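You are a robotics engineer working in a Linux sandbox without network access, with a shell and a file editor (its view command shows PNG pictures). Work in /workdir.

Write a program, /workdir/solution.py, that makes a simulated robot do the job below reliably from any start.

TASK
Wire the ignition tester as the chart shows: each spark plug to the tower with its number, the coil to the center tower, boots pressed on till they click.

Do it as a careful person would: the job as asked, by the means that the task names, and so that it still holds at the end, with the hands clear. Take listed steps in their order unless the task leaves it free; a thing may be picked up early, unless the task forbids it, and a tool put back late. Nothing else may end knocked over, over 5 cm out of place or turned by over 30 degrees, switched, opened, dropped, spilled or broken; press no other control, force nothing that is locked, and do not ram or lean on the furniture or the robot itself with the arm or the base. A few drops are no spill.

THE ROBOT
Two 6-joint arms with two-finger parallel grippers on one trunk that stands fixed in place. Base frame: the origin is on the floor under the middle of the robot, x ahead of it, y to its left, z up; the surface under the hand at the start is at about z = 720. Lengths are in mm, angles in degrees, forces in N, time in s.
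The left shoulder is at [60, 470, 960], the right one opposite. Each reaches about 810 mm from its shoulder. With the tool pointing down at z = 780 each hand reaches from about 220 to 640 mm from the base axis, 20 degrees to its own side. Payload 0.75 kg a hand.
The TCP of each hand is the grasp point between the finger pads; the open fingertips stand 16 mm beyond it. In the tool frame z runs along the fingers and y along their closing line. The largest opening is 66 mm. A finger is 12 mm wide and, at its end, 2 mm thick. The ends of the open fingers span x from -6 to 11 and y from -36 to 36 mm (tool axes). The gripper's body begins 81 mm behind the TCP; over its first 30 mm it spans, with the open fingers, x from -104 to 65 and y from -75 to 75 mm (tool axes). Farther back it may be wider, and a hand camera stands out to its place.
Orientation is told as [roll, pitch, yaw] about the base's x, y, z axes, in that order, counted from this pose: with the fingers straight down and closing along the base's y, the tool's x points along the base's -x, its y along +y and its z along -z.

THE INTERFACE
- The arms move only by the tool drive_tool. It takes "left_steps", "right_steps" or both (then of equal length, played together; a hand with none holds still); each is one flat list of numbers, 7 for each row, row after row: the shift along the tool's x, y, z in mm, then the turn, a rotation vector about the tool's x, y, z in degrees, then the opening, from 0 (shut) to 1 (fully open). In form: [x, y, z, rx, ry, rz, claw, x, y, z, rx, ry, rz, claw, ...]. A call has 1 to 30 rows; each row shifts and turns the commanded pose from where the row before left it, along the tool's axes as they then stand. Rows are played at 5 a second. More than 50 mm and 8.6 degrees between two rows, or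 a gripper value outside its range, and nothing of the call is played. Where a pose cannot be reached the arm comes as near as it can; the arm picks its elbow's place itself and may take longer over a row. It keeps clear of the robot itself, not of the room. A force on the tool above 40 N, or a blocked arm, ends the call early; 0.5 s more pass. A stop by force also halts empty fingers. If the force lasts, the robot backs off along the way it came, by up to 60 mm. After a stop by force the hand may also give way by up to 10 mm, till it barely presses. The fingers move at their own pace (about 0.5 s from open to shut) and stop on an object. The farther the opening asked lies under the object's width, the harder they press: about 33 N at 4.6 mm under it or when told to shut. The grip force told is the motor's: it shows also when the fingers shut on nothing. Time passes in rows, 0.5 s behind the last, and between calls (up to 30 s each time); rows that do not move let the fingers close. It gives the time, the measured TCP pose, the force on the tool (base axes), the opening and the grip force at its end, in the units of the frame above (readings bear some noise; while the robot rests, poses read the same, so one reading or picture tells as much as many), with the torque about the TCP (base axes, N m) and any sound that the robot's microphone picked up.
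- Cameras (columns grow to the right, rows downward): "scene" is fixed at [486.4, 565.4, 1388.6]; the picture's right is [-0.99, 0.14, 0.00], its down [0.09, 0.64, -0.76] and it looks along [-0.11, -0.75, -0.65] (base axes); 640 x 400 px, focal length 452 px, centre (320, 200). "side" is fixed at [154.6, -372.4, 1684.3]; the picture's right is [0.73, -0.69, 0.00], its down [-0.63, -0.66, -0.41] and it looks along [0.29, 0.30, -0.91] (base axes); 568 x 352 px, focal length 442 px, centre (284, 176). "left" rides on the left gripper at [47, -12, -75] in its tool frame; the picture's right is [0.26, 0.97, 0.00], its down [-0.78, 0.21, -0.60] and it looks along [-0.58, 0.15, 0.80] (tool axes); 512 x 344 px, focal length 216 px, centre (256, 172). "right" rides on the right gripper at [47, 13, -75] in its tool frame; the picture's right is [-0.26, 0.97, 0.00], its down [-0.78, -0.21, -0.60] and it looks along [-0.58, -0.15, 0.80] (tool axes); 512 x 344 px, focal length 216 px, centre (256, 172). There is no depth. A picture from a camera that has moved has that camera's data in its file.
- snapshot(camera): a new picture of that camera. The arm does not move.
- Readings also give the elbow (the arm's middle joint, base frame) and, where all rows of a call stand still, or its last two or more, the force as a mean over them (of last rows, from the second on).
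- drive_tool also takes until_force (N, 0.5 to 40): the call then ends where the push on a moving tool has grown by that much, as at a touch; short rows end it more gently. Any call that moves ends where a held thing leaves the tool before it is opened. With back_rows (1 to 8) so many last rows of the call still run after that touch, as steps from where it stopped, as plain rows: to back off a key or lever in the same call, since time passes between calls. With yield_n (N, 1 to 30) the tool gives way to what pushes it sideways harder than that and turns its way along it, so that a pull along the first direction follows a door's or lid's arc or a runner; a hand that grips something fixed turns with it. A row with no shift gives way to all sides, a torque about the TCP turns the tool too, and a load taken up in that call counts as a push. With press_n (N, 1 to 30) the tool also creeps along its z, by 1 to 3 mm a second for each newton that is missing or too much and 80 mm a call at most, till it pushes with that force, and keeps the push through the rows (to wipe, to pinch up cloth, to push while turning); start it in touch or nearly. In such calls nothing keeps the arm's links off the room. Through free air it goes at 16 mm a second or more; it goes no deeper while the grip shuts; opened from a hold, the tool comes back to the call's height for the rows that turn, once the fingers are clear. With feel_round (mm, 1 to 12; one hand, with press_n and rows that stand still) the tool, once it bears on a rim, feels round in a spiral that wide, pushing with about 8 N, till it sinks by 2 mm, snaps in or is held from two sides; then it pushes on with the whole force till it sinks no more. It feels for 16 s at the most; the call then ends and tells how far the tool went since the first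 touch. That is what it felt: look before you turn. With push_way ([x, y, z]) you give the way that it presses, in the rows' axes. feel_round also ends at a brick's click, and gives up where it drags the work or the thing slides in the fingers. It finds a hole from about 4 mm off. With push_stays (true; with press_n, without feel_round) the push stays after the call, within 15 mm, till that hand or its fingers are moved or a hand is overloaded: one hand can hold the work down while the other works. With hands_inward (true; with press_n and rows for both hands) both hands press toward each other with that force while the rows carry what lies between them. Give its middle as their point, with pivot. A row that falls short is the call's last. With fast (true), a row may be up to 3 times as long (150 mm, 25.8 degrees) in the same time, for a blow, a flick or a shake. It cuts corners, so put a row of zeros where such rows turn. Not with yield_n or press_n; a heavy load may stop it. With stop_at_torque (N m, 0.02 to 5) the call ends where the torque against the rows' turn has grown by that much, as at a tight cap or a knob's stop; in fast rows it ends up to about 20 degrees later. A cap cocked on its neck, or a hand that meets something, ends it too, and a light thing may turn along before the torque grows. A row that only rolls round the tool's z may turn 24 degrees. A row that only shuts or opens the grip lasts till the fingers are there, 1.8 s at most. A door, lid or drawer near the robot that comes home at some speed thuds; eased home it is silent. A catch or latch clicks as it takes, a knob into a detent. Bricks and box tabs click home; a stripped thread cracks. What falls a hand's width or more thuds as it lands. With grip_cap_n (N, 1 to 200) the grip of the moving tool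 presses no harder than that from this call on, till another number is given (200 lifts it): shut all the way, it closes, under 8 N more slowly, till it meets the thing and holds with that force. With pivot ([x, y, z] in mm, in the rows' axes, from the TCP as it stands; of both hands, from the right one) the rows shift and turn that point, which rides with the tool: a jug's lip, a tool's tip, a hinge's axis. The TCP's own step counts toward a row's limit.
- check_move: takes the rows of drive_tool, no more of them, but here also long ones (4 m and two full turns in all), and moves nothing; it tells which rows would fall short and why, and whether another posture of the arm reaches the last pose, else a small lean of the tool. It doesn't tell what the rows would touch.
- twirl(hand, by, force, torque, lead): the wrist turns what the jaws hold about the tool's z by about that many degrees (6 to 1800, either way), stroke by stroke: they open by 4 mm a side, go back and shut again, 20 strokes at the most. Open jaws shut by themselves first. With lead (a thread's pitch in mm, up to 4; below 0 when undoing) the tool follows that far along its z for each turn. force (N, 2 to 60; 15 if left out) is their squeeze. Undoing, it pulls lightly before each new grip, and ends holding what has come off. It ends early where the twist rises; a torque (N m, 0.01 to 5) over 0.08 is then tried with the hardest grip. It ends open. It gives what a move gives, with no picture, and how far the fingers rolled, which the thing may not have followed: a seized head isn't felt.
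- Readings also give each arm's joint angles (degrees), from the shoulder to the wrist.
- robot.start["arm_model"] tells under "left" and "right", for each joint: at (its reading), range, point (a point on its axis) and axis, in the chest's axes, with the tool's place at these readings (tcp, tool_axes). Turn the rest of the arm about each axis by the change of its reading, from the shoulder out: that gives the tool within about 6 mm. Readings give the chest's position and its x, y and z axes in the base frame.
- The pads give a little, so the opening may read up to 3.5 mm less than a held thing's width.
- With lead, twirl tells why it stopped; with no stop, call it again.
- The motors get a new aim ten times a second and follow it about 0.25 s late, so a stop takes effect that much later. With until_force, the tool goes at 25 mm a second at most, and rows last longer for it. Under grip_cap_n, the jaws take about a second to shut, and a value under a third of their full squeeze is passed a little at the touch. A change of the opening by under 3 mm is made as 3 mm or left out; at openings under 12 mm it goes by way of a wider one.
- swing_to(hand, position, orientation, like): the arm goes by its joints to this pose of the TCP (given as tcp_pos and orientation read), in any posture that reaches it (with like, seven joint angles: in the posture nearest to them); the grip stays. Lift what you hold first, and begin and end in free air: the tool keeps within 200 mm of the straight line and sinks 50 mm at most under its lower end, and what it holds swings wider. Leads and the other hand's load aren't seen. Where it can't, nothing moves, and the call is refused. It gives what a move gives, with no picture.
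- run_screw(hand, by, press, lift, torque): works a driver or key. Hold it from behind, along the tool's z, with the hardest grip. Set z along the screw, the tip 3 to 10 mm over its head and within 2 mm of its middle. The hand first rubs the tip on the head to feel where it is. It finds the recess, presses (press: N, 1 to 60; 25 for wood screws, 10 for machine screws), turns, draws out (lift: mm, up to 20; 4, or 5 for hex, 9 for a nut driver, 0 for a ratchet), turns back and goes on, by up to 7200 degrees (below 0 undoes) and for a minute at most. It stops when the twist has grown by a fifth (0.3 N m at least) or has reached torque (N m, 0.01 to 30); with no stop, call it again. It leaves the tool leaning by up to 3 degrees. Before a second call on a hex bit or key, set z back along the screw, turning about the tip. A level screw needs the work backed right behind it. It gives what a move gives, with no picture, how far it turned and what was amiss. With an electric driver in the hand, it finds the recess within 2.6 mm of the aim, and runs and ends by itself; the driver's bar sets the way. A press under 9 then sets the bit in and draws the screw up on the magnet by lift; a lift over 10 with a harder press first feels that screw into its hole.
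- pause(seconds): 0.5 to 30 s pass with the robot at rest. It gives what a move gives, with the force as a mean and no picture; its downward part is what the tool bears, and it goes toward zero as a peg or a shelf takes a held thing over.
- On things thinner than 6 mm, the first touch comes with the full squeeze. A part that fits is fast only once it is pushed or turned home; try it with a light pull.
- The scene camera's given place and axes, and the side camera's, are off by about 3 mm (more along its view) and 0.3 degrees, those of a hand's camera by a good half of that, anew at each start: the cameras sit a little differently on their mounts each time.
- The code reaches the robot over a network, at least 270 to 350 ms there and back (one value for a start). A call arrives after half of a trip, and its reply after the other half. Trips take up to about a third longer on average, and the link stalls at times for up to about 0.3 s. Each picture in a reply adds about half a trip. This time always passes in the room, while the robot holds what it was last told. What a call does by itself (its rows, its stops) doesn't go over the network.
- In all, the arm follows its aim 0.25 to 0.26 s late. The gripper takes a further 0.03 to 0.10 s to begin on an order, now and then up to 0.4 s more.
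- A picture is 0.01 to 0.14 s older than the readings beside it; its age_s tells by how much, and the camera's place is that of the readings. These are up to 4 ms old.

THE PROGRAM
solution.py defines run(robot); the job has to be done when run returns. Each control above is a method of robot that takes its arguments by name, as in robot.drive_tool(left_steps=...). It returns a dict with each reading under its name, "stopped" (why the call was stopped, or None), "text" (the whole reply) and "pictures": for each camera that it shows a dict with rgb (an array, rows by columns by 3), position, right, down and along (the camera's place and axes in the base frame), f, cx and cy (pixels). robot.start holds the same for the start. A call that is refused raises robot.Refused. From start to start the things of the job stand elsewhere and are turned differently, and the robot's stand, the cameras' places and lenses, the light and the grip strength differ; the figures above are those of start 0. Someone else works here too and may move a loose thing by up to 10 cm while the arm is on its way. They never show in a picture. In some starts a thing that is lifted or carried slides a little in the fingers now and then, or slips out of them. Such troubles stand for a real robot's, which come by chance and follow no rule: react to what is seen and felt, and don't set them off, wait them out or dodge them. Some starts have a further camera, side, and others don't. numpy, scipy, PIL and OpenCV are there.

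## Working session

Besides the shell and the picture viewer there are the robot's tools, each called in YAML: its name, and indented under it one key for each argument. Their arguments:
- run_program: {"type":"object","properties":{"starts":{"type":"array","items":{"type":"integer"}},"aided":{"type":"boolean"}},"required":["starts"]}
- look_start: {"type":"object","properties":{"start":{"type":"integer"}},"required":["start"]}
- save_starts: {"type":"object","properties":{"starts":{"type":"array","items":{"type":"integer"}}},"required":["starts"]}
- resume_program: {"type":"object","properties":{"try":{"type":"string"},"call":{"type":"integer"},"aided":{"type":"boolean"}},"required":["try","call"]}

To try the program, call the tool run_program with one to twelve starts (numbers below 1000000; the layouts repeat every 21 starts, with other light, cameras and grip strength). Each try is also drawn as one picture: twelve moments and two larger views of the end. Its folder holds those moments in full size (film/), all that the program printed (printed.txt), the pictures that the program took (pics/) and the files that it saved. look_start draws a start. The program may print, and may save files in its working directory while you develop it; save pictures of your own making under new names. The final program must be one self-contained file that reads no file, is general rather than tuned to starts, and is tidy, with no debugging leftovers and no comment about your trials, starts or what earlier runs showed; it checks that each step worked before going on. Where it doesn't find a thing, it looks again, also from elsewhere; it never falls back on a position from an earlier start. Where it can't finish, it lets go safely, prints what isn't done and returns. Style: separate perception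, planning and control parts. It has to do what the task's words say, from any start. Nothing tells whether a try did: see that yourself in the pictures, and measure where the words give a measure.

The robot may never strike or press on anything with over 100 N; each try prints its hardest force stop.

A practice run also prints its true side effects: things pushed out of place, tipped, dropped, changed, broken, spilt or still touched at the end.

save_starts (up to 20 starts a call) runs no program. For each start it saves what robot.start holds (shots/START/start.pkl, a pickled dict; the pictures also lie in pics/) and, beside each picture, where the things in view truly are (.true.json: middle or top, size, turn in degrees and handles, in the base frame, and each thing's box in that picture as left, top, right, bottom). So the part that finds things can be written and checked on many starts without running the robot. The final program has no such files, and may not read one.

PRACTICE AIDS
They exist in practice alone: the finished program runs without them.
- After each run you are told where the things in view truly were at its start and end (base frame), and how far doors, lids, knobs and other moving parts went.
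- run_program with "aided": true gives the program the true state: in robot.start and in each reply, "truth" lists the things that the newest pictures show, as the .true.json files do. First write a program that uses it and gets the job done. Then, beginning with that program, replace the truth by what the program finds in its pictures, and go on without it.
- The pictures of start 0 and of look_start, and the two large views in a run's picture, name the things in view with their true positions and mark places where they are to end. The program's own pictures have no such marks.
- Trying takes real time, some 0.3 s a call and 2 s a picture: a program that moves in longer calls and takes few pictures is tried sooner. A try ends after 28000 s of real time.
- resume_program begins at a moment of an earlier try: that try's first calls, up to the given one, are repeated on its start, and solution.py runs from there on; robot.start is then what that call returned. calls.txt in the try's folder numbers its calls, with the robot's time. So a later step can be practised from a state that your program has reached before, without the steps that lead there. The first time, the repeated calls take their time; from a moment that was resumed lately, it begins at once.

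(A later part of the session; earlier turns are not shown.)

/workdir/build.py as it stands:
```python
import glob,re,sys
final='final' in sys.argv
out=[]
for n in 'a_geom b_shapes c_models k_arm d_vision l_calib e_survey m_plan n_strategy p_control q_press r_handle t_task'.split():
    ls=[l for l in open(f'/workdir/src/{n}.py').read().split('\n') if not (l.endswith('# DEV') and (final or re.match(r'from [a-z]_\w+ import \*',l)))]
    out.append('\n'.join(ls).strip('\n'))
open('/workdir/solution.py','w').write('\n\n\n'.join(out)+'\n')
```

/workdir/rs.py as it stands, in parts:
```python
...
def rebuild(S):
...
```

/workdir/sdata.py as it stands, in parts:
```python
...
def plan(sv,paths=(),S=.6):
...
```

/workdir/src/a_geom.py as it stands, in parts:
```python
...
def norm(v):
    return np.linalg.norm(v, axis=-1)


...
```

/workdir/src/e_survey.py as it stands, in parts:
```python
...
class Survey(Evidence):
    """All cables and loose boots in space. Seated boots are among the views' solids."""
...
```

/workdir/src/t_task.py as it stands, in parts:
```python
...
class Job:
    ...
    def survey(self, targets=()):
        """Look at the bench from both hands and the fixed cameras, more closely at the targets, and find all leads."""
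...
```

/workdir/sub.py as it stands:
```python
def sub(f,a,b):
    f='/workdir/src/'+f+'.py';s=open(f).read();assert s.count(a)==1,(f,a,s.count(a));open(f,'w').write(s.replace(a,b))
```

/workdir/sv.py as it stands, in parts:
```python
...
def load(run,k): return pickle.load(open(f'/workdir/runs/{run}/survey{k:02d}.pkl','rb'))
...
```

resume_program:
  try: "024_start106"
  call: 613

```text
start 106: the program ran to its end; ended at 1581 s after 144 calls; force stops 0; side effects: none; picture: runs/029_start106/film.png
truly, at the start (base frame, mm): plug lead middle [339.0, -113.0, 725.0]; lead boot middle [356.0, 111.0, 729.0], turned -5.0 degrees; lead boot middle [319.0, -336.0, 729.0], turned -6.0 degrees; plug lead middle [386.0, -108.0, 725.0]; lead boot middle [403.0, 115.0, 729.0], turned -5.0 degrees; lead boot middle [367.0, -331.0, 729.0], turned -5.0 degrees; plug lead middle [369.0, -178.0, 728.0]; lead boot middle [432.0, 37.0, 730.0], turned -28.0 degrees; lead boot middle [322.0, -397.0, 729.0], turned -11.0 degrees; plug lead middle [562.0, -120.0, 730.0]; lead boot middle [474.0, 73.0, 729.0], turned -172.0 degrees; lead boot middle [731.0, -255.0, 729.0], turned 61.0 degrees; coil lead middle [563.0, 139.0, 816.0]; lead boot middle [548.0, 75.0, 865.0], turned -95.0 degrees; lead boot middle [442.0, 179.0, 729.0], turned -96.0 degrees; green-banded pushrod middle [477.0, -558.0, 809.0], turned -95.0 degrees
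truly, at the end (base frame, mm): plug lead middle [523.0, -243.0, 938.0]; lead boot middle [532.0, -119.0, 860.0], turned 59.0 degrees; lead boot middle [513.0, -354.0, 807.0], turned -138.0 degrees; plug lead middle [548.0, -186.0, 933.0]; lead boot middle [569.0, -47.0, 860.0], turned 71.0 degrees; lead boot middle [517.0, -304.0, 806.0], turned -151.0 degrees; plug lead middle [542.0, -182.0, 948.0]; lead boot middle [564.0, -108.0, 860.0], turned 27.0 degrees; lead boot middle [521.0, -255.0, 806.0], turned -106.0 degrees; plug lead middle [515.0, -166.0, 941.0]; lead boot middle [526.0, -205.0, 806.0], turned -78.0 degrees; lead boot middle [492.0, -71.0, 860.0], turned 140.0 degrees; coil lead middle [560.0, 0.0, 914.0]; lead boot middle [548.0, 75.0, 865.0], turned -95.0 degrees; lead boot middle [536.0, -75.0, 860.0], turned 104.0 degrees; thumb screw middle [526.0, 498.0, 844.0], turned -95.0 degrees
Done: all nine boots clicked home.
```

```bash
cd /workdir; ls runs | tail -6; for r in 028 029; do echo == $r; grep "SETBACK\|plan \|LOOK AGAIN\|detour\|!\|width\|feel\|boot [0-9]*  y\|option" runs/${r}_start106/log.txt | sed 's/  */ /g' | cut -c1-150; done; grep -B4 -A3 "passed its" runs/028_start106/log.txt | sed 's/  */ /g' | cut -c1-170
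```

```text
024_start119
024_start120
024_start121
024_start125
028_start106
029_start106
== 028
1190 boot 8 y [-75. 143. 9.] [-2.1 9.8 -0. ] 0.94 mate 9 8.61 0.67
1190 boot 9 y [ 205. -162. 9.] [ 9.6 -2.9 -0. ] 0.74 mate 8 8.61 0.67
1190 option halt left [-75. 143. 9.] 27.63 grasp 5.18 60 32.0 -1 32.0 rel 15.04
1190 plan plug 1 left [-75. 143. 9.] halt 27.63 [-188.7 399.6 9. ] [-73.6 137.4 9. ]
1212 width 17.5
1257 LOOK AGAIN plug 1 0
1313 LOOK AGAIN plug 1 0
1377 boot 8 y [-198. 409. 9.] [-0.9 10. -0. ] 0.82 mate 9 2.22 0.99
1377 boot 9 y [-52. -4. 23.] [ 3.9 -8.9 2.1] 0.52 mate 8 2.22 0.99
1377 option halt right [-52. -4. 23.] 20.12 grasp 6.63 60 172.0 -1 22.0 rel 7.11
1377 option halt left [-52. -4. 23.] 16.9 grasp 3.18 60 100.0 1 22.0 rel 7.11
1377 option halt left [-198. 409. 9.] 31.15 grasp 0.26 60 32.0 -1 32.0 rel 14.0
1377 plan plug 1 left [-52. -4. 23.] halt 16.9 [-132.5 -61.9 9. ] [-89. 58. 4.]
1405 feel [-87.9 57.1 17.9] [-13.3 11.7 9.7]
1406 width 5.5
1448 boot 8 y [-135. -68. 9.] [ 2.1 -9.8 -0. ] 0.89 mate - 0.0 0.96
1448 option direct right [-135. -68. 9.] 11.66 grasp 0.17 60 32.0 1 32.0 rel 10.18
1448 plan plug 1 right [-135. -68. 9.] direct 11.66 [-136.6 -61.9 9. ]
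1465 width 16.5
1499 ! ['heard: snap']
1541 boot 9 y [-97. 159. 25.] [-1.9 5.1 -8.4] 0.91 mate 8 16.58 0.97
1541 option direct right [-97. 159. 25.] 3.09 grasp 0.66 54 32.0 1 32.0 rel 0.95
1541 option direct left [-97. 159. 25.] 2.71 grasp 0.33 60 32.0 1 32.0 rel 0.95
1541 plan tower 1 left [-97. 159. 25.] direct 2.71 [-95.9 155.7 30.5]
1559 width 17.2
1587 ! ['heard: snap']
== 029
1298 boot 9 y [ 228. -257. 26.] [ 4.5 0.2 -8.9] 0.54 mate 8 7.9 0.68
1298 LOOK AGAIN tower 1 1
1335 boot 9 y [ 227. -256. 28.] [ 4.5 0.3 -8.9] 0.4 mate 8 6.11 0.8
1335 option halt right [ 227. -256. 28.] 22.47 grasp 8.58 85 268.0 1 22.0 rel 6.03
1335 plan tower 1 right [ 227. -256. 28.] halt 22.47 [-142.1 -330.5 9. ] [ 89.5 -208.1 205.2]
1364 width 4.5
1405 boot 9 y [ 4. -454. 40.] [ 1. -8.5 -5.2] 0.06 mate 8 0.0 0.0
1405 LOOK AGAIN tower 1 1
1449 boot 9 y [ -25. -466. 45.] [-2.1 -8.6 -4.6] 0.93 mate 8 16.28 0.85
1449 option both hands right [ -25. -466. 45.] 7.55 grasp 2.52 60 92.0 1 22.0 rel 0.74
1449 plan tower 1 right [ -25. -466. 45.] both hands 7.55 [ -8.5 -404.8 71.6]
1477 width 6.0
1527 width 17.2
1567 ! ['heard: snap']
```

View /workdir/runs/028_start106/film.png

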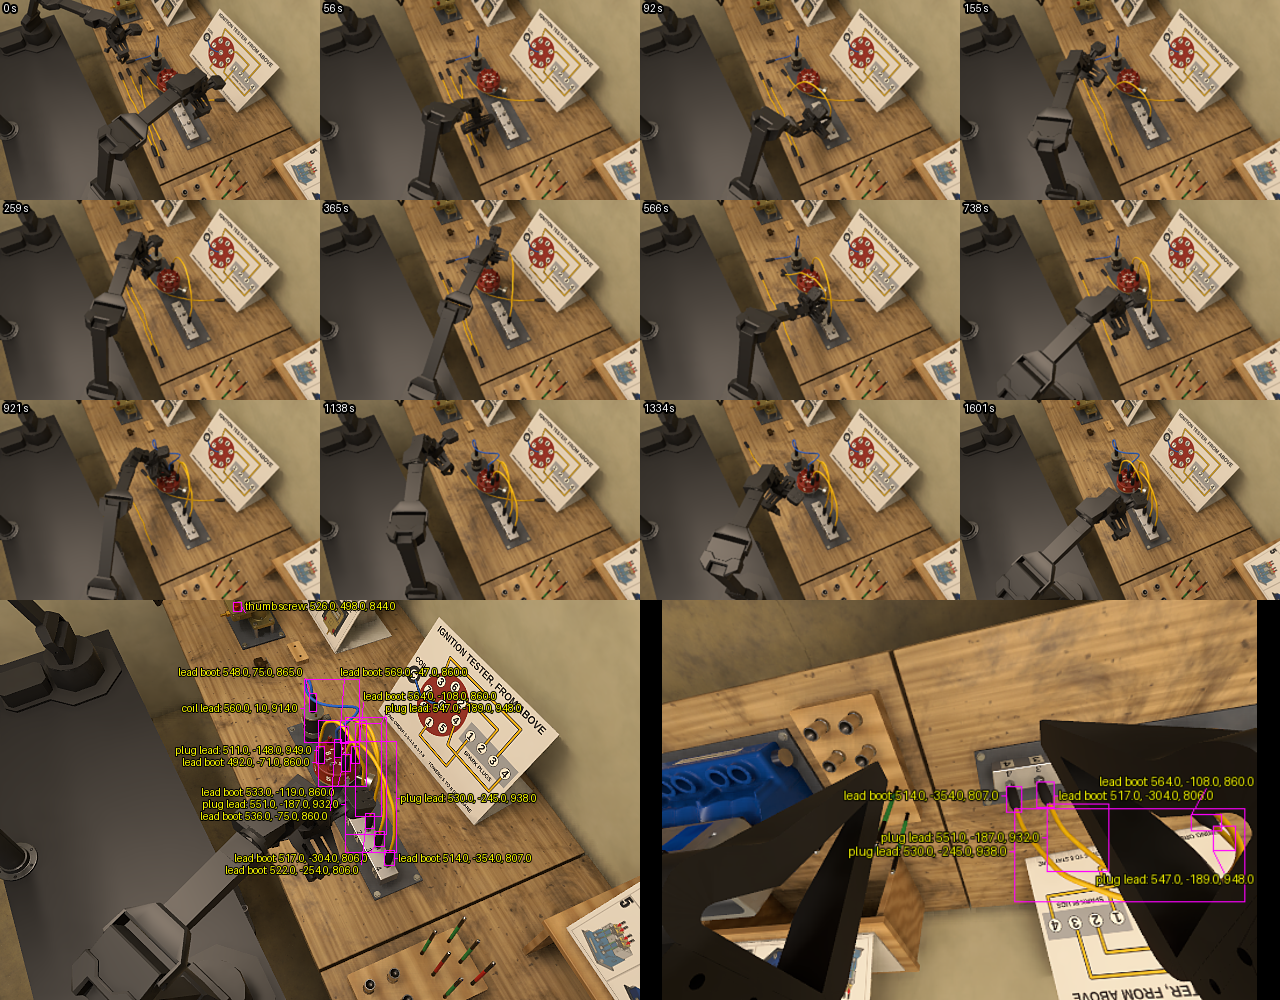

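```bash
cd /workdir && export OMP_NUM_THREADS=1 OPENBLAS_NUM_THREADS=1; cat > ed7.py <<'EOF'
from sub import sub
sub('e_survey','np.array([180.0, 376, 380])','np.array([228.0, 472, 380])')
sub('n_strategy','self.misses, self.detours = [], 0','self.misses, self.halts = [], []')
sub('n_strategy','6 * self.detours','6 * len(self.halts)')
sub('r_handle','self.strategy.detours += 1','self.strategy.halts.append(plan.landing.landed.middle)')
sub('t_task','            self.survey(targets)\n','            self.survey(targets + strategy.halts[-2:])\n')
EOF
python ed7.py; python build.py; cat > reg.py <<'EOF'
# reg.py runs... : rerun saved surveys, report differences
import sys,glob,time
from rs import *
for run in sys.argv[1:]:
    for f in sorted(glob.glob(f'runs/{run}/survey*.pkl')):
        k=int(f[-6:-4]);S=load(run,k);V,seated=rebuild(S);t=time.time();sv=Survey(V,seated)
        old=[b for b in S['boots'] if not b.post]
        new=[b for b in sv.boots if all(norm(b.middle-o.middle)>8 for o in old)];gone=[o for o in old if all(norm(b.middle-o.middle)>8 for b in sv.boots)]
        if new or gone: print(run,k,'new',[(b.middle.round().tolist(),round(float(b.score),2),bool(b.mate)) for b in new],'gone',[(b.middle.round().tolist(),round(float(b.score),2),bool(b.mate)) for b in gone],flush=True)
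EOF
(timeout 560 python reg.py 028_start106 024_start105 024_start108 024_start113 024_start119 024_start121 > v/r1.txt 2>&1 &  timeout 560 python reg.py 029_start106 024_start107 024_start111 024_start114 024_start118 024_start125 > v/r2.txt 2>&1; wait); cat v/r1.txt v/r2.txt
```

```text
028_start106 5 new [([-200.0, 371.0, 9.0], 0.37, True)] gone []
```

```bash
cd /workdir && python - <<'EOF'
from sub import sub
sub('t_task','LEAD_ENDS = [(-140, -300), (-140, 150)]','LEAD_ENDS = [(-140, -300), (-140, 150), (-160, 360)]')
EOF
rm dev_seated.txt; python build.py final; awk 'length>120' solution.py; python build.py; python -c "import solution"; cp -r src src_v025
```

```text
(no output)
```

run_program:
  starts: [127,148,126,109,110,112,115,116,117,122,123,124]

```text
start 127: the program ran to its end; ended at 1079 s after 542 calls; force stops 0; side effects: none; picture: runs/030_start127/film.png
truly, at the start (base frame, mm): plug lead middle [339.0, -113.0, 725.0]; lead boot middle [356.0, 111.0, 729.0], turned -5.0 degrees; lead boot middle [319.0, -336.0, 729.0], turned -6.0 degrees; plug lead middle [386.0, -108.0, 725.0]; lead boot middle [403.0, 115.0, 729.0], turned -5.0 degrees; lead boot middle [367.0, -331.0, 729.0], turned -5.0 degrees; plug lead middle [369.0, -178.0, 728.0]; lead boot middle [432.0, 37.0, 730.0], turned -28.0 degrees; lead boot middle [322.0, -397.0, 729.0], turned -11.0 degrees; plug lead middle [562.0, -120.0, 730.0]; lead boot middle [474.0, 73.0, 729.0], turned -172.0 degrees; lead boot middle [731.0, -255.0, 729.0], turned 61.0 degrees; coil lead middle [563.0, 139.0, 816.0]; lead boot middle [548.0, 75.0, 865.0], turned -95.0 degrees; lead boot middle [442.0, 179.0, 729.0], turned -96.0 degrees; green-banded pushrod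 middle [477.0, -558.0, 809.0], turned -95.0 degrees
truly, at the end (base frame, mm): plug lead middle [531.0, -244.0, 937.0]; lead boot middle [533.0, -119.0, 860.0], turned 77.0 degrees; lead boot middle [513.0, -354.0, 806.0], turned -143.0 degrees; plug lead middle [553.0, -183.0, 933.0]; lead boot middle [569.0, -47.0, 860.0], turned 17.0 degrees; lead boot middle [518.0, -304.0, 807.0], turned -131.0 degrees; plug lead middle [548.0, -189.0, 947.0]; lead boot middle [564.0, -108.0, 860.0], turned 80.0 degrees; lead boot middle [521.0, -254.0, 806.0], turned -151.0 degrees; plug lead middle [516.0, -147.0, 948.0]; lead boot middle [492.0, -71.0, 860.0], turned 29.0 degrees; lead boot middle [525.0, -205.0, 806.0], turned -150.0 degrees; coil lead middle [552.0, 31.0, 891.0]; lead boot middle [548.0, 75.0, 865.0], turned -95.0 degrees; lead boot middle [536.0, -75.0, 860.0], turned -91.0 degrees; green-banded pushrod middle [477.0, -558.0, 809.0], turned -95.0 degrees
Done: all nine boots clicked home.

start 148: the program ran to its end; ended at 1100 s after 566 calls; force stops 0; side effects: none; picture: runs/030_start148/film.png
truly, at the start (base frame, mm): plug lead middle [339.0, -113.0, 725.0]; lead boot middle [356.0, 111.0, 729.0], turned -5.0 degrees; lead boot middle [319.0, -336.0, 729.0], turned -6.0 degrees; plug lead middle [386.0, -108.0, 725.0]; lead boot middle [403.0, 115.0, 729.0], turned -5.0 degrees; lead boot middle [367.0, -331.0, 729.0], turned -5.0 degrees; plug lead middle [369.0, -178.0, 728.0]; lead boot middle [432.0, 37.0, 730.0], turned -28.0 degrees; lead boot middle [322.0, -397.0, 729.0], turned -11.0 degrees; plug lead middle [562.0, -120.0, 730.0]; lead boot middle [474.0, 73.0, 729.0], turned -172.0 degrees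; lead boot middle [731.0, -255.0, 729.0], turned 61.0 degrees; coil lead middle [563.0, 139.0, 816.0]; lead boot middle [548.0, 75.0, 865.0], turned -95.0 degrees; lead boot middle [442.0, 179.0, 729.0], turned -96.0 degrees; green-banded pushrod middle [477.0, -558.0, 809.0], turned -95.0 degrees
truly, at the end (base frame, mm): plug lead middle [546.0, -192.0, 947.0]; lead boot middle [564.0, -109.0, 860.0], turned 116.0 degrees; lead boot middle [521.0, -255.0, 806.0], turned -141.0 degrees; plug lead middle [531.0, -243.0, 938.0]; lead boot middle [533.0, -119.0, 860.0], turned 74.0 degrees; lead boot middle [513.0, -354.0, 806.0], turned -146.0 degrees; plug lead middle [553.0, -184.0, 932.0]; lead boot middle [569.0, -47.0, 860.0], turned 17.0 degrees; lead boot middle [517.0, -304.0, 806.0], turned -133.0 degrees; plug lead middle [507.0, -153.0, 948.0]; lead boot middle [492.0, -71.0, 860.0], turned -135.0 degrees; lead boot middle [526.0, -205.0, 806.0], turned -1.0 degrees; coil lead middle [555.0, 26.0, 897.0]; lead boot middle [548.0, 75.0, 865.0], turned -95.0 degrees; lead boot middle [536.0, -75.0, 860.0], turned -93.0 degrees; green-banded pushrod middle [477.0, -558.0, 809.0], turned -95.0 degrees
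plug 1: the boot is not where it was
Done: all nine boots clicked home.

start 126: the program ran to its end; ended at 989 s after 501 calls; force stops 0; side effects: none; picture: runs/030_start126/film.png
truly, at the start (base frame, mm): plug lead middle [402.0, -151.0, 729.0]; lead boot middle [514.0, 40.0, 735.0], turned 138.0 degrees; lead boot middle [337.0, -363.0, 729.0], turned -12.0 degrees; plug lead middle [382.0, -42.0, 725.0]; lead boot middle [338.0, 177.0, 729.0], turned 13.0 degrees; lead boot middle [393.0, -264.0, 729.0], turned -2.0 degrees; plug lead middle [404.0, -178.0, 725.0]; lead boot middle [400.0, 46.0, 729.0], turned 1.0 degrees; lead boot middle [407.0, -402.0, 729.0], turned 0.0 degrees; plug lead middle [456.0, -110.0, 725.0]; lead boot middle [460.0, 114.0, 729.0], turned -1.0 degrees; lead boot middle [455.0, -334.0, 729.0], turned -1.0 degrees; coil lead middle [539.0, 157.0, 816.0]; lead boot middle [528.0, 92.0, 865.0], turned -91.0 degrees; lead boot middle [416.0, 189.0, 729.0], turned -92.0 degrees; green-banded pushrod middle [495.0, -544.0, 809.0], turned -91.0 degrees
truly, at the end (base frame, mm): plug lead middle [554.0, -165.0, 930.0]; lead boot middle [557.0, -28.0, 860.0], turned 88.0 degrees; lead boot middle [520.0, -288.0, 806.0], turned -87.0 degrees; plug lead middle [530.0, -226.0, 937.0]; lead boot middle [525.0, -103.0, 860.0], turned 87.0 degrees; lead boot middle [519.0, -338.0, 806.0], turned -138.0 degrees; plug lead middle [548.0, -172.0, 947.0]; lead boot middle [556.0, -90.0, 860.0], turned 86.0 degrees; lead boot middle [522.0, -238.0, 806.0], turned -158.0 degrees; plug lead middle [509.0, -131.0, 948.0]; lead boot middle [481.0, -57.0, 860.0], turned 51.0 degrees; lead boot middle [522.0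, -189.0, 806.0], turned -169.0 degrees; coil lead middle [537.0, 46.0, 898.0]; lead boot middle [528.0, 92.0, 865.0], turned -91.0 degrees; lead boot middle [525.0, -58.0, 860.0], turned -89.0 degrees; thumb screw middle [481.0, 513.0, 844.0], turned -91.0 degrees
Done: all nine boots clicked home.

start 109: the program ran to its end; ended at 867 s after 467 calls; force stops 3, the hardest at 52 N; side effects: none; picture: runs/030_start109/film.png
truly, at the start (base frame, mm): plug lead middle [345.0, -178.0, 725.0]; lead boot middle [347.0, 46.0, 729.0], turned -1.0 degrees; lead boot middle [341.0, -402.0, 729.0], turned -1.0 degrees; plug lead middle [376.0, -91.0, 725.0]; lead boot middle [388.0, 133.0, 729.0], turned -3.0 degrees; lead boot middle [361.0, -314.0, 729.0], turned -3.0 degrees; plug lead middle [418.0, -176.0, 725.0]; lead boot middle [418.0, 48.0, 729.0], turned 0.0 degrees; lead boot middle [418.0, -400.0, 729.0], turned 0.0 degrees; plug lead middle [436.0, -103.0, 725.0]; lead boot middle [439.0, 121.0, 729.0], turned -1.0 degrees; lead boot middle [435.0, -327.0, 729.0], turned -1.0 degrees; coil lead middle [548.0, 160.0, 816.0]; lead boot middle [534.0, 95.0, 865.0], turned -93.0 degrees; lead boot middle [426.0, 197.0, 729.0], turned -95.0 degrees; green-banded pushrod middle [476.0, -539.0, 809.0], turned -93.0 degrees
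truly, at the end (base frame, mm): plug lead middle [544.0, -161.0, 932.0]; lead boot middle [558.0, -25.0, 860.0], turned 62.0 degrees; lead boot middle [511.0, -284.0, 806.0], turned -134.0 degrees; plug lead middle [539.0, -171.0, 947.0]; lead boot middle [554.0, -87.0, 860.0], turned 87.0 degrees; lead boot middle [514.0, -234.0, 807.0], turned 172.0 degrees; plug lead middle [524.0, -222.0, 937.0]; lead boot middle [522.0, -99.0, 860.0], turned 103.0 degrees; lead boot middle [508.0, -334.0, 806.0], turned -129.0 degrees; plug lead middle [504.0, -127.0, 948.0]; lead boot middle [481.0, -52.0, 860.0], turned 131.0 degrees; lead boot middle [517.0, -184.0, 807.0], turned -172.0 degrees; coil lead middle [488.0, 11.0, 954.0]; lead boot middle [533.0, 95.0, 865.0], turned -111.0 degrees; lead boot middle [525.0, -55.0, 860.0], turned -94.0 degrees; thumb screw middle [503.0, 518.0, 844.0], turned -93.0 degrees
Done: all nine boots clicked home.

start 110: the program ran to its end; ended at 827 s after 442 calls; force stops 0; side effects: none; picture: runs/030_start110/film.png
truly, at the start (base frame, mm): plug lead middle [332.0, -128.0, 725.0]; lead boot middle [327.0, 96.0, 729.0], turned 1.0 degrees; lead boot middle [335.0, -352.0, 729.0], turned 1.0 degrees; plug lead middle [383.0, -103.0, 725.0]; lead boot middle [379.0, 121.0, 729.0], turned 1.0 degrees; lead boot middle [385.0, -327.0, 729.0], turned 1.0 degrees; plug lead middle [428.0, -212.0, 725.0]; lead boot middle [410.0, 11.0, 729.0], turned 4.0 degrees; lead boot middle [445.0, -436.0, 729.0], turned 4.0 degrees; plug lead middle [450.0, -90.0, 725.0]; lead boot middle [452.0, 134.0, 729.0], turned 0.0 degrees; lead boot middle [451.0, -314.0, 729.0], turned 0.0 degrees; coil lead middle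 [537.0, 160.0, 816.0]; lead boot middle [528.0, 94.0, 865.0], turned -89.0 degrees; lead boot middle [413.0, 188.0, 729.0], turned -91.0 degrees; green-banded pushrod middle [515.0, -543.0, 809.0], turned -89.0 degrees
truly, at the end (base frame, mm): plug lead middle [542.0, -225.0, 937.0]; lead boot middle [530.0, -100.0, 860.0], turned 128.0 degrees; lead boot middle [533.0, -336.0, 806.0], turned -137.0 degrees; plug lead middle [558.0, -161.0, 932.0]; lead boot middle [560.0, -25.0, 860.0], turned 57.0 degrees; lead boot middle [532.0, -286.0, 808.0], turned -128.0 degrees; plug lead middle [554.0, -170.0, 947.0]; lead boot middle [561.0, -87.0, 860.0], turned 88.0 degrees; lead boot middle [532.0, -236.0, 806.0], turned -157.0 degrees; plug lead middle [518.0, -130.0, 948.0]; lead boot middle [486.0, -57.0, 860.0], turned 58.0 degrees; lead boot middle [531.0, -186.0, 806.0], turned -169.0 degrees; coil lead middle [535.0, 52.0, 890.0]; lead boot middle [528.0, 94.0, 865.0], turned -89.0 degrees; lead boot middle [530.0, -56.0, 860.0], turned -86.0 degrees; thumb screw middle [467.0, 513.0, 844.0], turned -89.0 degrees
Done: all nine boots clicked home.

start 112: the program ran to its end; ended at 1033 s after 543 calls; force stops 0; side effects: none; picture: runs/030_start112/film.png
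truly, at the start (base frame, mm): plug lead middle [330.0, -108.0, 725.0]; lead boot middle [325.0, 116.0, 729.0], turned 1.0 degrees; lead boot middle [333.0, -332.0, 729.0], turned 1.0 degrees; plug lead middle [351.0, -26.0, 725.0]; lead boot middle [333.0, 197.0, 729.0], turned 4.0 degrees; lead boot middle [366.0, -250.0, 729.0], turned 4.0 degrees; plug lead middle [411.0, -109.0, 725.0]; lead boot middle [380.0, 112.0, 729.0], turned 10.0 degrees; lead boot middle [432.0, -332.0, 729.0], turned 5.0 degrees; plug lead middle [434.0, -33.0, 725.0]; lead boot middle [439.0, 190.0, 729.0], turned -6.0 degrees; lead boot middle [456.0, -256.0, 729.0], turned 8.0 degrees; coil lead middle [516.0, 220.0, 816.0]; lead boot middle [510.0, 154.0, 865.0], turned -87.0 degrees; lead boot middle [392.0, 243.0, 729.0], turned -89.0 degrees; dented float middle [460.0, 452.0, 730.0], turned -87.0 degrees
truly, at the end (base frame, mm): plug lead middle [532.0, -167.0, 939.0]; lead boot middle [519.0, -40.0, 860.0], turned 21.0 degrees; lead boot middle [530.0, -276.0, 807.0], turned -138.0 degrees; plug lead middle [547.0, -103.0, 933.0]; lead boot middle [547.0, 36.0, 860.0], turned 19.0 degrees; lead boot middle [528.0, -226.0, 806.0], turned -127.0 degrees; plug lead middle [542.0, -110.0, 947.0]; lead boot middle [549.0, -26.0, 860.0], turned 75.0 degrees; lead boot middle [526.0, -176.0, 806.0], turned -147.0 degrees; plug lead middle [507.0, -70.0, 948.0]; lead boot middle [473.0, 2.0, 860.0], turned 58.0 degrees; lead boot middle [524.0, -126.0, 807.0], turned -167.0 degrees; coil lead middle [524.0, 105.0, 897.0]; lead boot middle [510.0, 154.0, 865.0], turned -87.0 degrees; lead boot middle [517.0, 4.0, 860.0], turned -87.0 degrees; thumb screw middle [434.0, 570.0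, 844.0], turned -87.0 degrees
plug 2: the lead slipped out of the fingers
center tower: the way is blocked
Done: all nine boots clicked home.

start 115: the program ran to its end; ended at 883 s after 476 calls; force stops 0; side effects: none; picture: runs/030_start115/film.png
truly, at the start (base frame, mm): plug lead middle [357.0, -192.0, 725.0]; lead boot middle [370.0, 32.0, 729.0], turned -3.0 degrees; lead boot middle [332.0, -414.0, 729.0], turned -8.0 degrees; plug lead middle [385.0, -131.0, 725.0]; lead boot middle [404.0, 92.0, 729.0], turned -5.0 degrees; lead boot middle [363.0, -354.0, 729.0], turned -5.0 degrees; plug lead middle [407.0, -243.0, 725.0]; lead boot middle [427.0, -20.0, 729.0], turned -5.0 degrees; lead boot middle [387.0, -466.0, 729.0], turned -5.0 degrees; plug lead middle [466.0, -143.0, 725.0]; lead boot middle [488.0, 80.0, 729.0], turned -5.0 degrees; lead boot middle [446.0, -366.0, 729.0], turned -5.0 degrees; coil lead middle [565.0, 113.0, 816.0]; lead boot middle [549.0, 49.0, 865.0], turned -95.0 degrees; lead boot middle [444.0, 154.0, 729.0], turned -97.0 degrees
truly, at the end (base frame, mm): plug lead middle [550.0, -212.0, 932.0]; lead boot middle [569.0, -73.0, 860.0], turned 54.0 degrees; lead boot middle [513.0, -329.0, 806.0], turned -143.0 degrees; plug lead middle [526.0, -268.0, 937.0]; lead boot middle [531.0, -144.0, 860.0], turned 73.0 degrees; lead boot middle [508.0, -379.0, 806.0], turned -163.0 degrees; plug lead middle [545.0, -215.0, 947.0]; lead boot middle [562.0, -134.0, 860.0], turned 85.0 degrees; lead boot middle [518.0, -280.0, 806.0], turned -160.0 degrees; plug lead middle [512.0, -172.0, 948.0]; lead boot middle [491.0, -96.0, 860.0], turned 56.0 degrees; lead boot middle [522.0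, -230.0, 806.0], turned -174.0 degrees; coil lead middle [558.0, -7.0, 909.0]; lead boot middle [549.0, 49.0, 865.0], turned -95.0 degrees; lead boot middle [534.0, -100.0, 860.0], turned -102.0 degrees; thumb screw middle [533.0, 472.0, 844.0], turned -95.0 degrees
plug 1: the fingers closed to 20 mm
Done: all nine boots clicked home.

start 116: the program ran to its end; ended at 776 s after 443 calls; force stops 0; side effects: none; picture: runs/030_start116/film.png
truly, at the start (base frame, mm): plug lead middle [349.0, -158.0, 725.0]; lead boot middle [327.0, 65.0, 729.0], turned 5.0 degrees; lead boot middle [367.0, -381.0, 729.0], turned 5.0 degrees; plug lead middle [387.0, -61.0, 725.0]; lead boot middle [373.0, 162.0, 729.0], turned 3.0 degrees; lead boot middle [398.0, -285.0, 729.0], turned 3.0 degrees; plug lead middle [426.0, -165.0, 725.0]; lead boot middle [407.0, 58.0, 729.0], turned 5.0 degrees; lead boot middle [446.0, -388.0, 729.0], turned 5.0 degrees; plug lead middle [462.0, -62.0, 725.0]; lead boot middle [455.0, 162.0, 729.0], turned 2.0 degrees; lead boot middle [471.0, -285.0, 729.0], turned 2.0 degrees; coil lead middle [528.0, 208.0, 816.0]; lead boot middle [522.0, 142.0, 865.0], turned -87.0 degrees; lead boot middle [403.0, 230.0, 729.0], turned -88.0 degrees; dented float middle [470.0, 439.0, 730.0], turned -87.0 degrees
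truly, at the end (base frame, mm): plug lead middle [563.0, -113.0, 932.0]; lead boot middle [560.0, 25.0, 860.0], turned 55.0 degrees; lead boot middle [544.0, -238.0, 806.0], turned -124.0 degrees; plug lead middle [552.0, -176.0, 937.0]; lead boot middle [534.0, -52.0, 860.0], turned 111.0 degrees; lead boot middle [547.0, -288.0, 806.0], turned -123.0 degrees; plug lead middle [560.0, -121.0, 947.0]; lead boot middle [563.0, -37.0, 860.0], turned 50.0 degrees; lead boot middle [541.0, -188.0, 806.0], turned -154.0 degrees; plug lead middle [522.0, -82.0, 948.0]; lead boot middle [487.0, -10.0, 860.0], turned 60.0 degrees; lead boot middle [538.0, -138.0, 806.0], turned -166.0 degrees; coil lead middle [533.0, 99.0, 894.0]; lead boot middle [522.0, 142.0, 865.0], turned -87.0 degrees; lead boot middle [531.0, -8.0, 860.0], turned -84.0 degrees; thumb screw middle [442.0, 558.0, 844.0], turned -87.0 degrees
Done: all nine boots clicked home.

start 117: the program ran to its end; ended at 988 s after 494 calls; force stops 0; side effects: none; picture: runs/030_start117/film.png
truly, at the start (base frame, mm): plug lead middle [344.0, -246.0, 725.0]; lead boot middle [360.0, -23.0, 729.0], turned -4.0 degrees; lead boot middle [325.0, -470.0, 729.0], turned -4.0 degrees; plug lead middle [372.0, -173.0, 725.0]; lead boot middle [394.0, 50.0, 729.0], turned -6.0 degrees; lead boot middle [347.0, -396.0, 729.0], turned -6.0 degrees; plug lead middle [417.0, -215.0, 725.0]; lead boot middle [436.0, 9.0, 729.0], turned -5.0 degrees; lead boot middle [398.0, -438.0, 729.0], turned -5.0 degrees; plug lead middle [454.0, -140.0, 725.0]; lead boot middle [480.0, 82.0, 729.0], turned -6.0 degrees; lead boot middle [430.0, -363.0, 729.0], turned -6.0 degrees; coil lead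 middle [575.0, 100.0, 816.0]; lead boot middle [558.0, 35.0, 865.0], turned -96.0 degrees; lead boot middle [455.0, 143.0, 729.0], turned -98.0 degrees; green-banded pushrod middle [468.0, -595.0, 809.0], turned -96.0 degrees
truly, at the end (base frame, mm): plug lead middle [551.0, -230.0, 917.0]; lead boot middle [576.0, -86.0, 860.0], turned 102.0 degrees; lead boot middle [516.0, -342.0, 806.0], turned -136.0 degrees; plug lead middle [546.0, -229.0, 947.0]; lead boot middle [569.0, -148.0, 860.0], turned 92.0 degrees; lead boot middle [521.0, -293.0, 806.0], turned -152.0 degrees; plug lead middle [530.0, -279.0, 937.0]; lead boot middle [536.0, -158.0, 860.0], turned 103.0 degrees; lead boot middle [510.0, -392.0, 806.0], turned -132.0 degrees; plug lead middle [520.0, -185.0, 948.0]; lead boot middle [498.0, -109.0, 860.0], turned 28.0 degrees; lead boot middle [527.0, -243.0, 807.0], turned -147.0 degrees; coil lead middle [578.0, -58.0, 903.0]; lead boot middle [558.0, 35.0, 865.0], turned -95.0 degrees; lead boot middle [542.0, -114.0, 860.0], turned 101.0 degrees; thumb screw middle [549.0, 459.0, 844.0], turned -96.0 degrees
tower 1: the boot is not where it was
Done: all nine boots clicked home.

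start 122: the program ran to its end; ended at 882 s after 476 calls; force stops 0; side effects: none; picture: runs/030_start122/film.png
truly, at the start (base frame, mm): plug lead middle [330.0, -109.0, 725.0]; lead boot middle [330.0, 115.0, 729.0], turned 0.0 degrees; lead boot middle [328.0, -333.0, 729.0], turned 0.0 degrees; plug lead middle [370.0, -95.0, 725.0]; lead boot middle [374.0, 129.0, 729.0], turned -1.0 degrees; lead boot middle [350.0, -318.0, 729.0], turned -8.0 degrees; plug lead middle [385.0, -183.0, 725.0]; lead boot middle [391.0, 41.0, 729.0], turned -2.0 degrees; lead boot middle [377.0, -407.0, 729.0], turned -3.0 degrees; plug lead middle [425.0, -96.0, 725.0]; lead boot middle [427.0, 128.0, 729.0], turned 0.0 degrees; lead boot middle [425.0, -320.0, 729.0], turned 0.0 degrees; coil lead middle [532.0, 164.0, 816.0]; lead boot middle [522.0, 98.0, 865.0], turned -91.0 degrees; lead boot middle [409.0, 195.0, 729.0], turned -92.0 degrees; dented float middle [490.0, 399.0, 730.0], turned -91.0 degrees
truly, at the end (base frame, mm): plug lead middle [506.0, -129.0, 948.0]; lead boot middle [476.0, -52.0, 860.0], turned 60.0 degrees; lead boot middle [518.0, -182.0, 807.0], turned -154.0 degrees; plug lead middle [525.0, -219.0, 938.0]; lead boot middle [519.0, -96.0, 860.0], turned 67.0 degrees; lead boot middle [516.0, -332.0, 806.0], turned -130.0 degrees; plug lead middle [538.0, -166.0, 948.0]; lead boot middle [550.0, -83.0, 860.0], turned 40.0 degrees; lead boot middle [517.0, -232.0, 806.0], turned -138.0 degrees; plug lead middle [543.0, -158.0, 932.0]; lead boot middle [551.0, -21.0, 860.0], turned 6.0 degrees; lead boot middle [517.0, -282.0, 806.0], turned -130.0 degrees; coil lead middle [526.0, -13.0, 907.0]; lead boot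 middle [522.0, 98.0, 865.0], turned -93.0 degrees; lead boot middle [520.0, -52.0, 860.0], turned -87.0 degrees; solid lifter middle [356.0, -557.0, 763.0], turned -91.0 degrees
plug 2: the boot slipped out of the fingers
Done: all nine boots clicked home.

start 123: the program ran to its end; ended at 827 s after 451 calls; force stops 1, the hardest at 40 N; side effects: none; picture: runs/030_start123/film.png
truly, at the start (base frame, mm): plug lead middle [345.0, -148.0, 725.0]; lead boot middle [366.0, 75.0, 729.0], turned -6.0 degrees; lead boot middle [321.0, -370.0, 729.0], turned -6.0 degrees; plug lead middle [387.0, -132.0, 725.0]; lead boot middle [409.0, 91.0, 729.0], turned -6.0 degrees; lead boot middle [363.0, -355.0, 729.0], turned -6.0 degrees; plug lead middle [406.0, -225.0, 725.0]; lead boot middle [419.0, -1.0, 729.0], turned -3.0 degrees; lead boot middle [392.0, -448.0, 729.0], turned -3.0 degrees; plug lead middle [436.0, -140.0, 725.0]; lead boot middle [450.0, 84.0, 729.0], turned -3.0 degrees; lead boot middle [425.0, -364.0, 729.0], turned -3.0 degrees; coil lead middle [562.0, 104.0, 816.0]; lead boot middle [546.0, 40.0, 865.0], turned -96.0 degrees; lead boot middle [442.0, 147.0, 729.0], turned -97.0 degrees
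truly, at the end (base frame, mm): plug lead middle [547.0, -218.0, 931.0]; lead boot middle [564.0, -81.0, 860.0], turned 109.0 degrees; lead boot middle [506.0, -338.0, 806.0], turned -139.0 degrees; plug lead middle [524.0, -277.0, 938.0]; lead boot middle [526.0, -153.0, 860.0], turned 60.0 degrees; lead boot middle [501.0, -387.0, 806.0], turned -132.0 degrees; plug lead middle [542.0, -224.0, 947.0]; lead boot middle [558.0, -143.0, 860.0], turned 78.0 degrees; lead boot middle [512.0, -288.0, 806.0], turned -144.0 degrees; plug lead middle [508.0, -180.0, 947.0]; lead boot middle [486.0, -105.0, 860.0], turned 134.0 degrees; lead boot middle [517.0, -238.0, 806.0], turned -176.0 degrees; coil lead middle [549.0, -5.0, 895.0]; lead boot middle [546.0, 40.0, 865.0], turned -96.0 degrees; lead boot middle [530.0, -108.0, 860.0], turned -104.0 degrees; thumb screw middle [533.0, 464.0, 844.0], turned -96.0 degrees
Done: all nine boots clicked home.

start 124: the program ran to its end; ended at 790 s after 444 calls; force stops 0; side effects: none; picture: runs/030_start124/film.png
truly, at the start (base frame, mm): plug lead middle [345.0, -182.0, 725.0]; lead boot middle [369.0, 41.0, 729.0], turned -6.0 degrees; lead boot middle [318.0, -405.0, 729.0], turned -6.0 degrees; plug lead middle [379.0, -117.0, 725.0]; lead boot middle [398.0, 107.0, 729.0], turned -5.0 degrees; lead boot middle [358.0, -340.0, 729.0], turned -5.0 degrees; plug lead middle [392.0, -227.0, 725.0]; lead boot middle [425.0, -5.0, 729.0], turned -9.0 degrees; lead boot middle [358.0, -448.0, 729.0], turned -9.0 degrees; plug lead middle [437.0, -235.0, 725.0]; lead boot middle [467.0, -13.0, 729.0], turned -7.0 degrees; lead boot middle [410.0, -457.0, 729.0], turned -7.0 degrees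; coil lead middle [568.0, 122.0, 816.0]; lead boot middle [552.0, 58.0, 865.0], turned -96.0 degrees; lead boot middle [449.0, 165.0, 729.0], turned -97.0 degrees; green-banded pushrod middle [467.0, -573.0, 809.0], turned -96.0 degrees
truly, at the end (base frame, mm): plug lead middle [552.0, -201.0, 931.0]; lead boot middle [571.0, -64.0, 860.0], turned 77.0 degrees; lead boot middle [513.0, -320.0, 806.0], turned -152.0 degrees; plug lead middle [530.0, -258.0, 937.0]; lead boot middle [532.0, -135.0, 860.0], turned 75.0 degrees; lead boot middle [508.0, -369.0, 806.0], turned -144.0 degrees; plug lead middle [548.0, -206.0, 947.0]; lead boot middle [564.0, -125.0, 860.0], turned 63.0 degrees; lead boot middle [518.0, -270.0, 806.0], turned -152.0 degrees; plug lead middle [516.0, -161.0, 948.0]; lead boot middle [492.0, -86.0, 860.0], turned 83.0 degrees; lead boot middle [523.0, -220.0, 806.0], turned -151.0 degrees; coil lead middle [559.0, 6.0, 908.0]; lead boot middle [552.0, 58.0, 865.0], turned -96.0 degrees; lead boot middle [536.0, -91.0, 860.0], turned -97.0 degrees; thumb screw middle [540.0, 482.0, 844.0], turned -96.0 degrees
Done: all nine boots clicked home.
```

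```bash
cd /workdir && ls && ls runs | tail -20 && wc -l src/*.py && diff -r src src_v025 && echo same
```

```text
__pycache__
ana1.pkl
ana1.py
ana2.py
ba0.py
build.py
dev.py
devlog.py
dist.py
dump.py
ed1.py
ed2.py
ed3.py
ed4.py
ed5.py
ed6.py
ed7.py
exp10.py
exp12.py
fit.pkl
fitmodel.py
holds.py
init_poses.pkl
lay.py
lg.sh
model0.py
mont.py
offl.py
pics
pk.py
probe.py
prs.py
rect.py
reg.py
rs.py
runs
rv.py
rz.py
sdata.py
shots
solution.py
src
src_v015
src_v017
src_v018
src_v023
src_v024
src_v025
start0
sub.py
sv.py
t1.py
t10.py
t11.py
t12.py
t13.py
t14.py
t15.py
t16.py
t17.py
t18.py
t19.py
t2.py
t20.py
t21.py
t22.py
t23.py
t24.py
t25.py
t26.py
t27.py
t28.py
t3.py
t30.py
t31.py
t32.py
t33.py
t34.py
t35.py
t4.py
t5.py
t6.py
t7.py
t8.py
t9.py
v
xlib.py
xrig.py
zoom.py
024_start114
024_start118
024_start119
024_start120
024_start121
024_start125
028_start106
029_start106
030_start109
030_start110
030_start112
030_start115
030_start116
030_start117
030_start122
030_start123
030_start124
030_start126
030_start127
030_start148
    96 src/a_geom.py
    55 src/b_shapes.py
    75 src/c_models.py
   215 src/d_vision.py
   437 src/e_survey.py
    75 src/k_arm.py
    69 src/l_calib.py
   475 src/m_plan.py
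   126 src/n_strategy.py
   250 src/p_control.py
   161 src/q_press.py
   207 src/r_handle.py
   133 src/t_task.py
  2374 total
same
```

```bash
cd /workdir && grep -B4 -A3 "passed its" runs/030_start109/log.txt | cut -c1-220 | head -80
```

```text
502    ! ['heard: snap']
502   pr [ -1.5   0.1 -21.6] [ 0.2 -0.3 -0.4] [ 1.7 -1.5 21. ] [ -9.7  11.  -10.5]
503   pr [ -1.5   0.1 -21.6] [ 0.2 -0.7 -0.6] [ 3.8 -3.8 22. ] [ -8.6   9.4 -11.5]
509 path 0 0.0 True [62, 37, 84, -69, 32, 86] [60, 21, 67, -3, 91, 34]
512    ! ['stopped in row 11 (left hand): the force on the tool passed its limit at 52 N (the readings are from after the stop); the commanded pose is now the measured one']
512 path 0 0.0 True [55, 27, 70, -21, 74, 47] [54, -23, 123, -13, 57, 22]
513    ! ['stopped in row 3 (left hand): the force on the tool passed its limit at 45 N (the readings are from after the stop); the commanded pose is now the measured one']
513 path 0 0.0 True [54, 24, 75, -21, 70, 46] [35, 8, 85, 6, 82, -62]
515    ! ['stopped in row 4 (left hand): the force on the tool passed its limit at 40 N (the readings are from after the stop); the commanded pose is now the measured one']
515 path 0 0.0 True [52, 24, 75, -18, 70, 34] [21, -19, 110, 0, 89, 21]
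518 path 0 0.0 True [21, -19, 110, 0, 89, 21] [50, 29, 57, -1, 98, 33]
520 look right True 0.7 462 0.16
```

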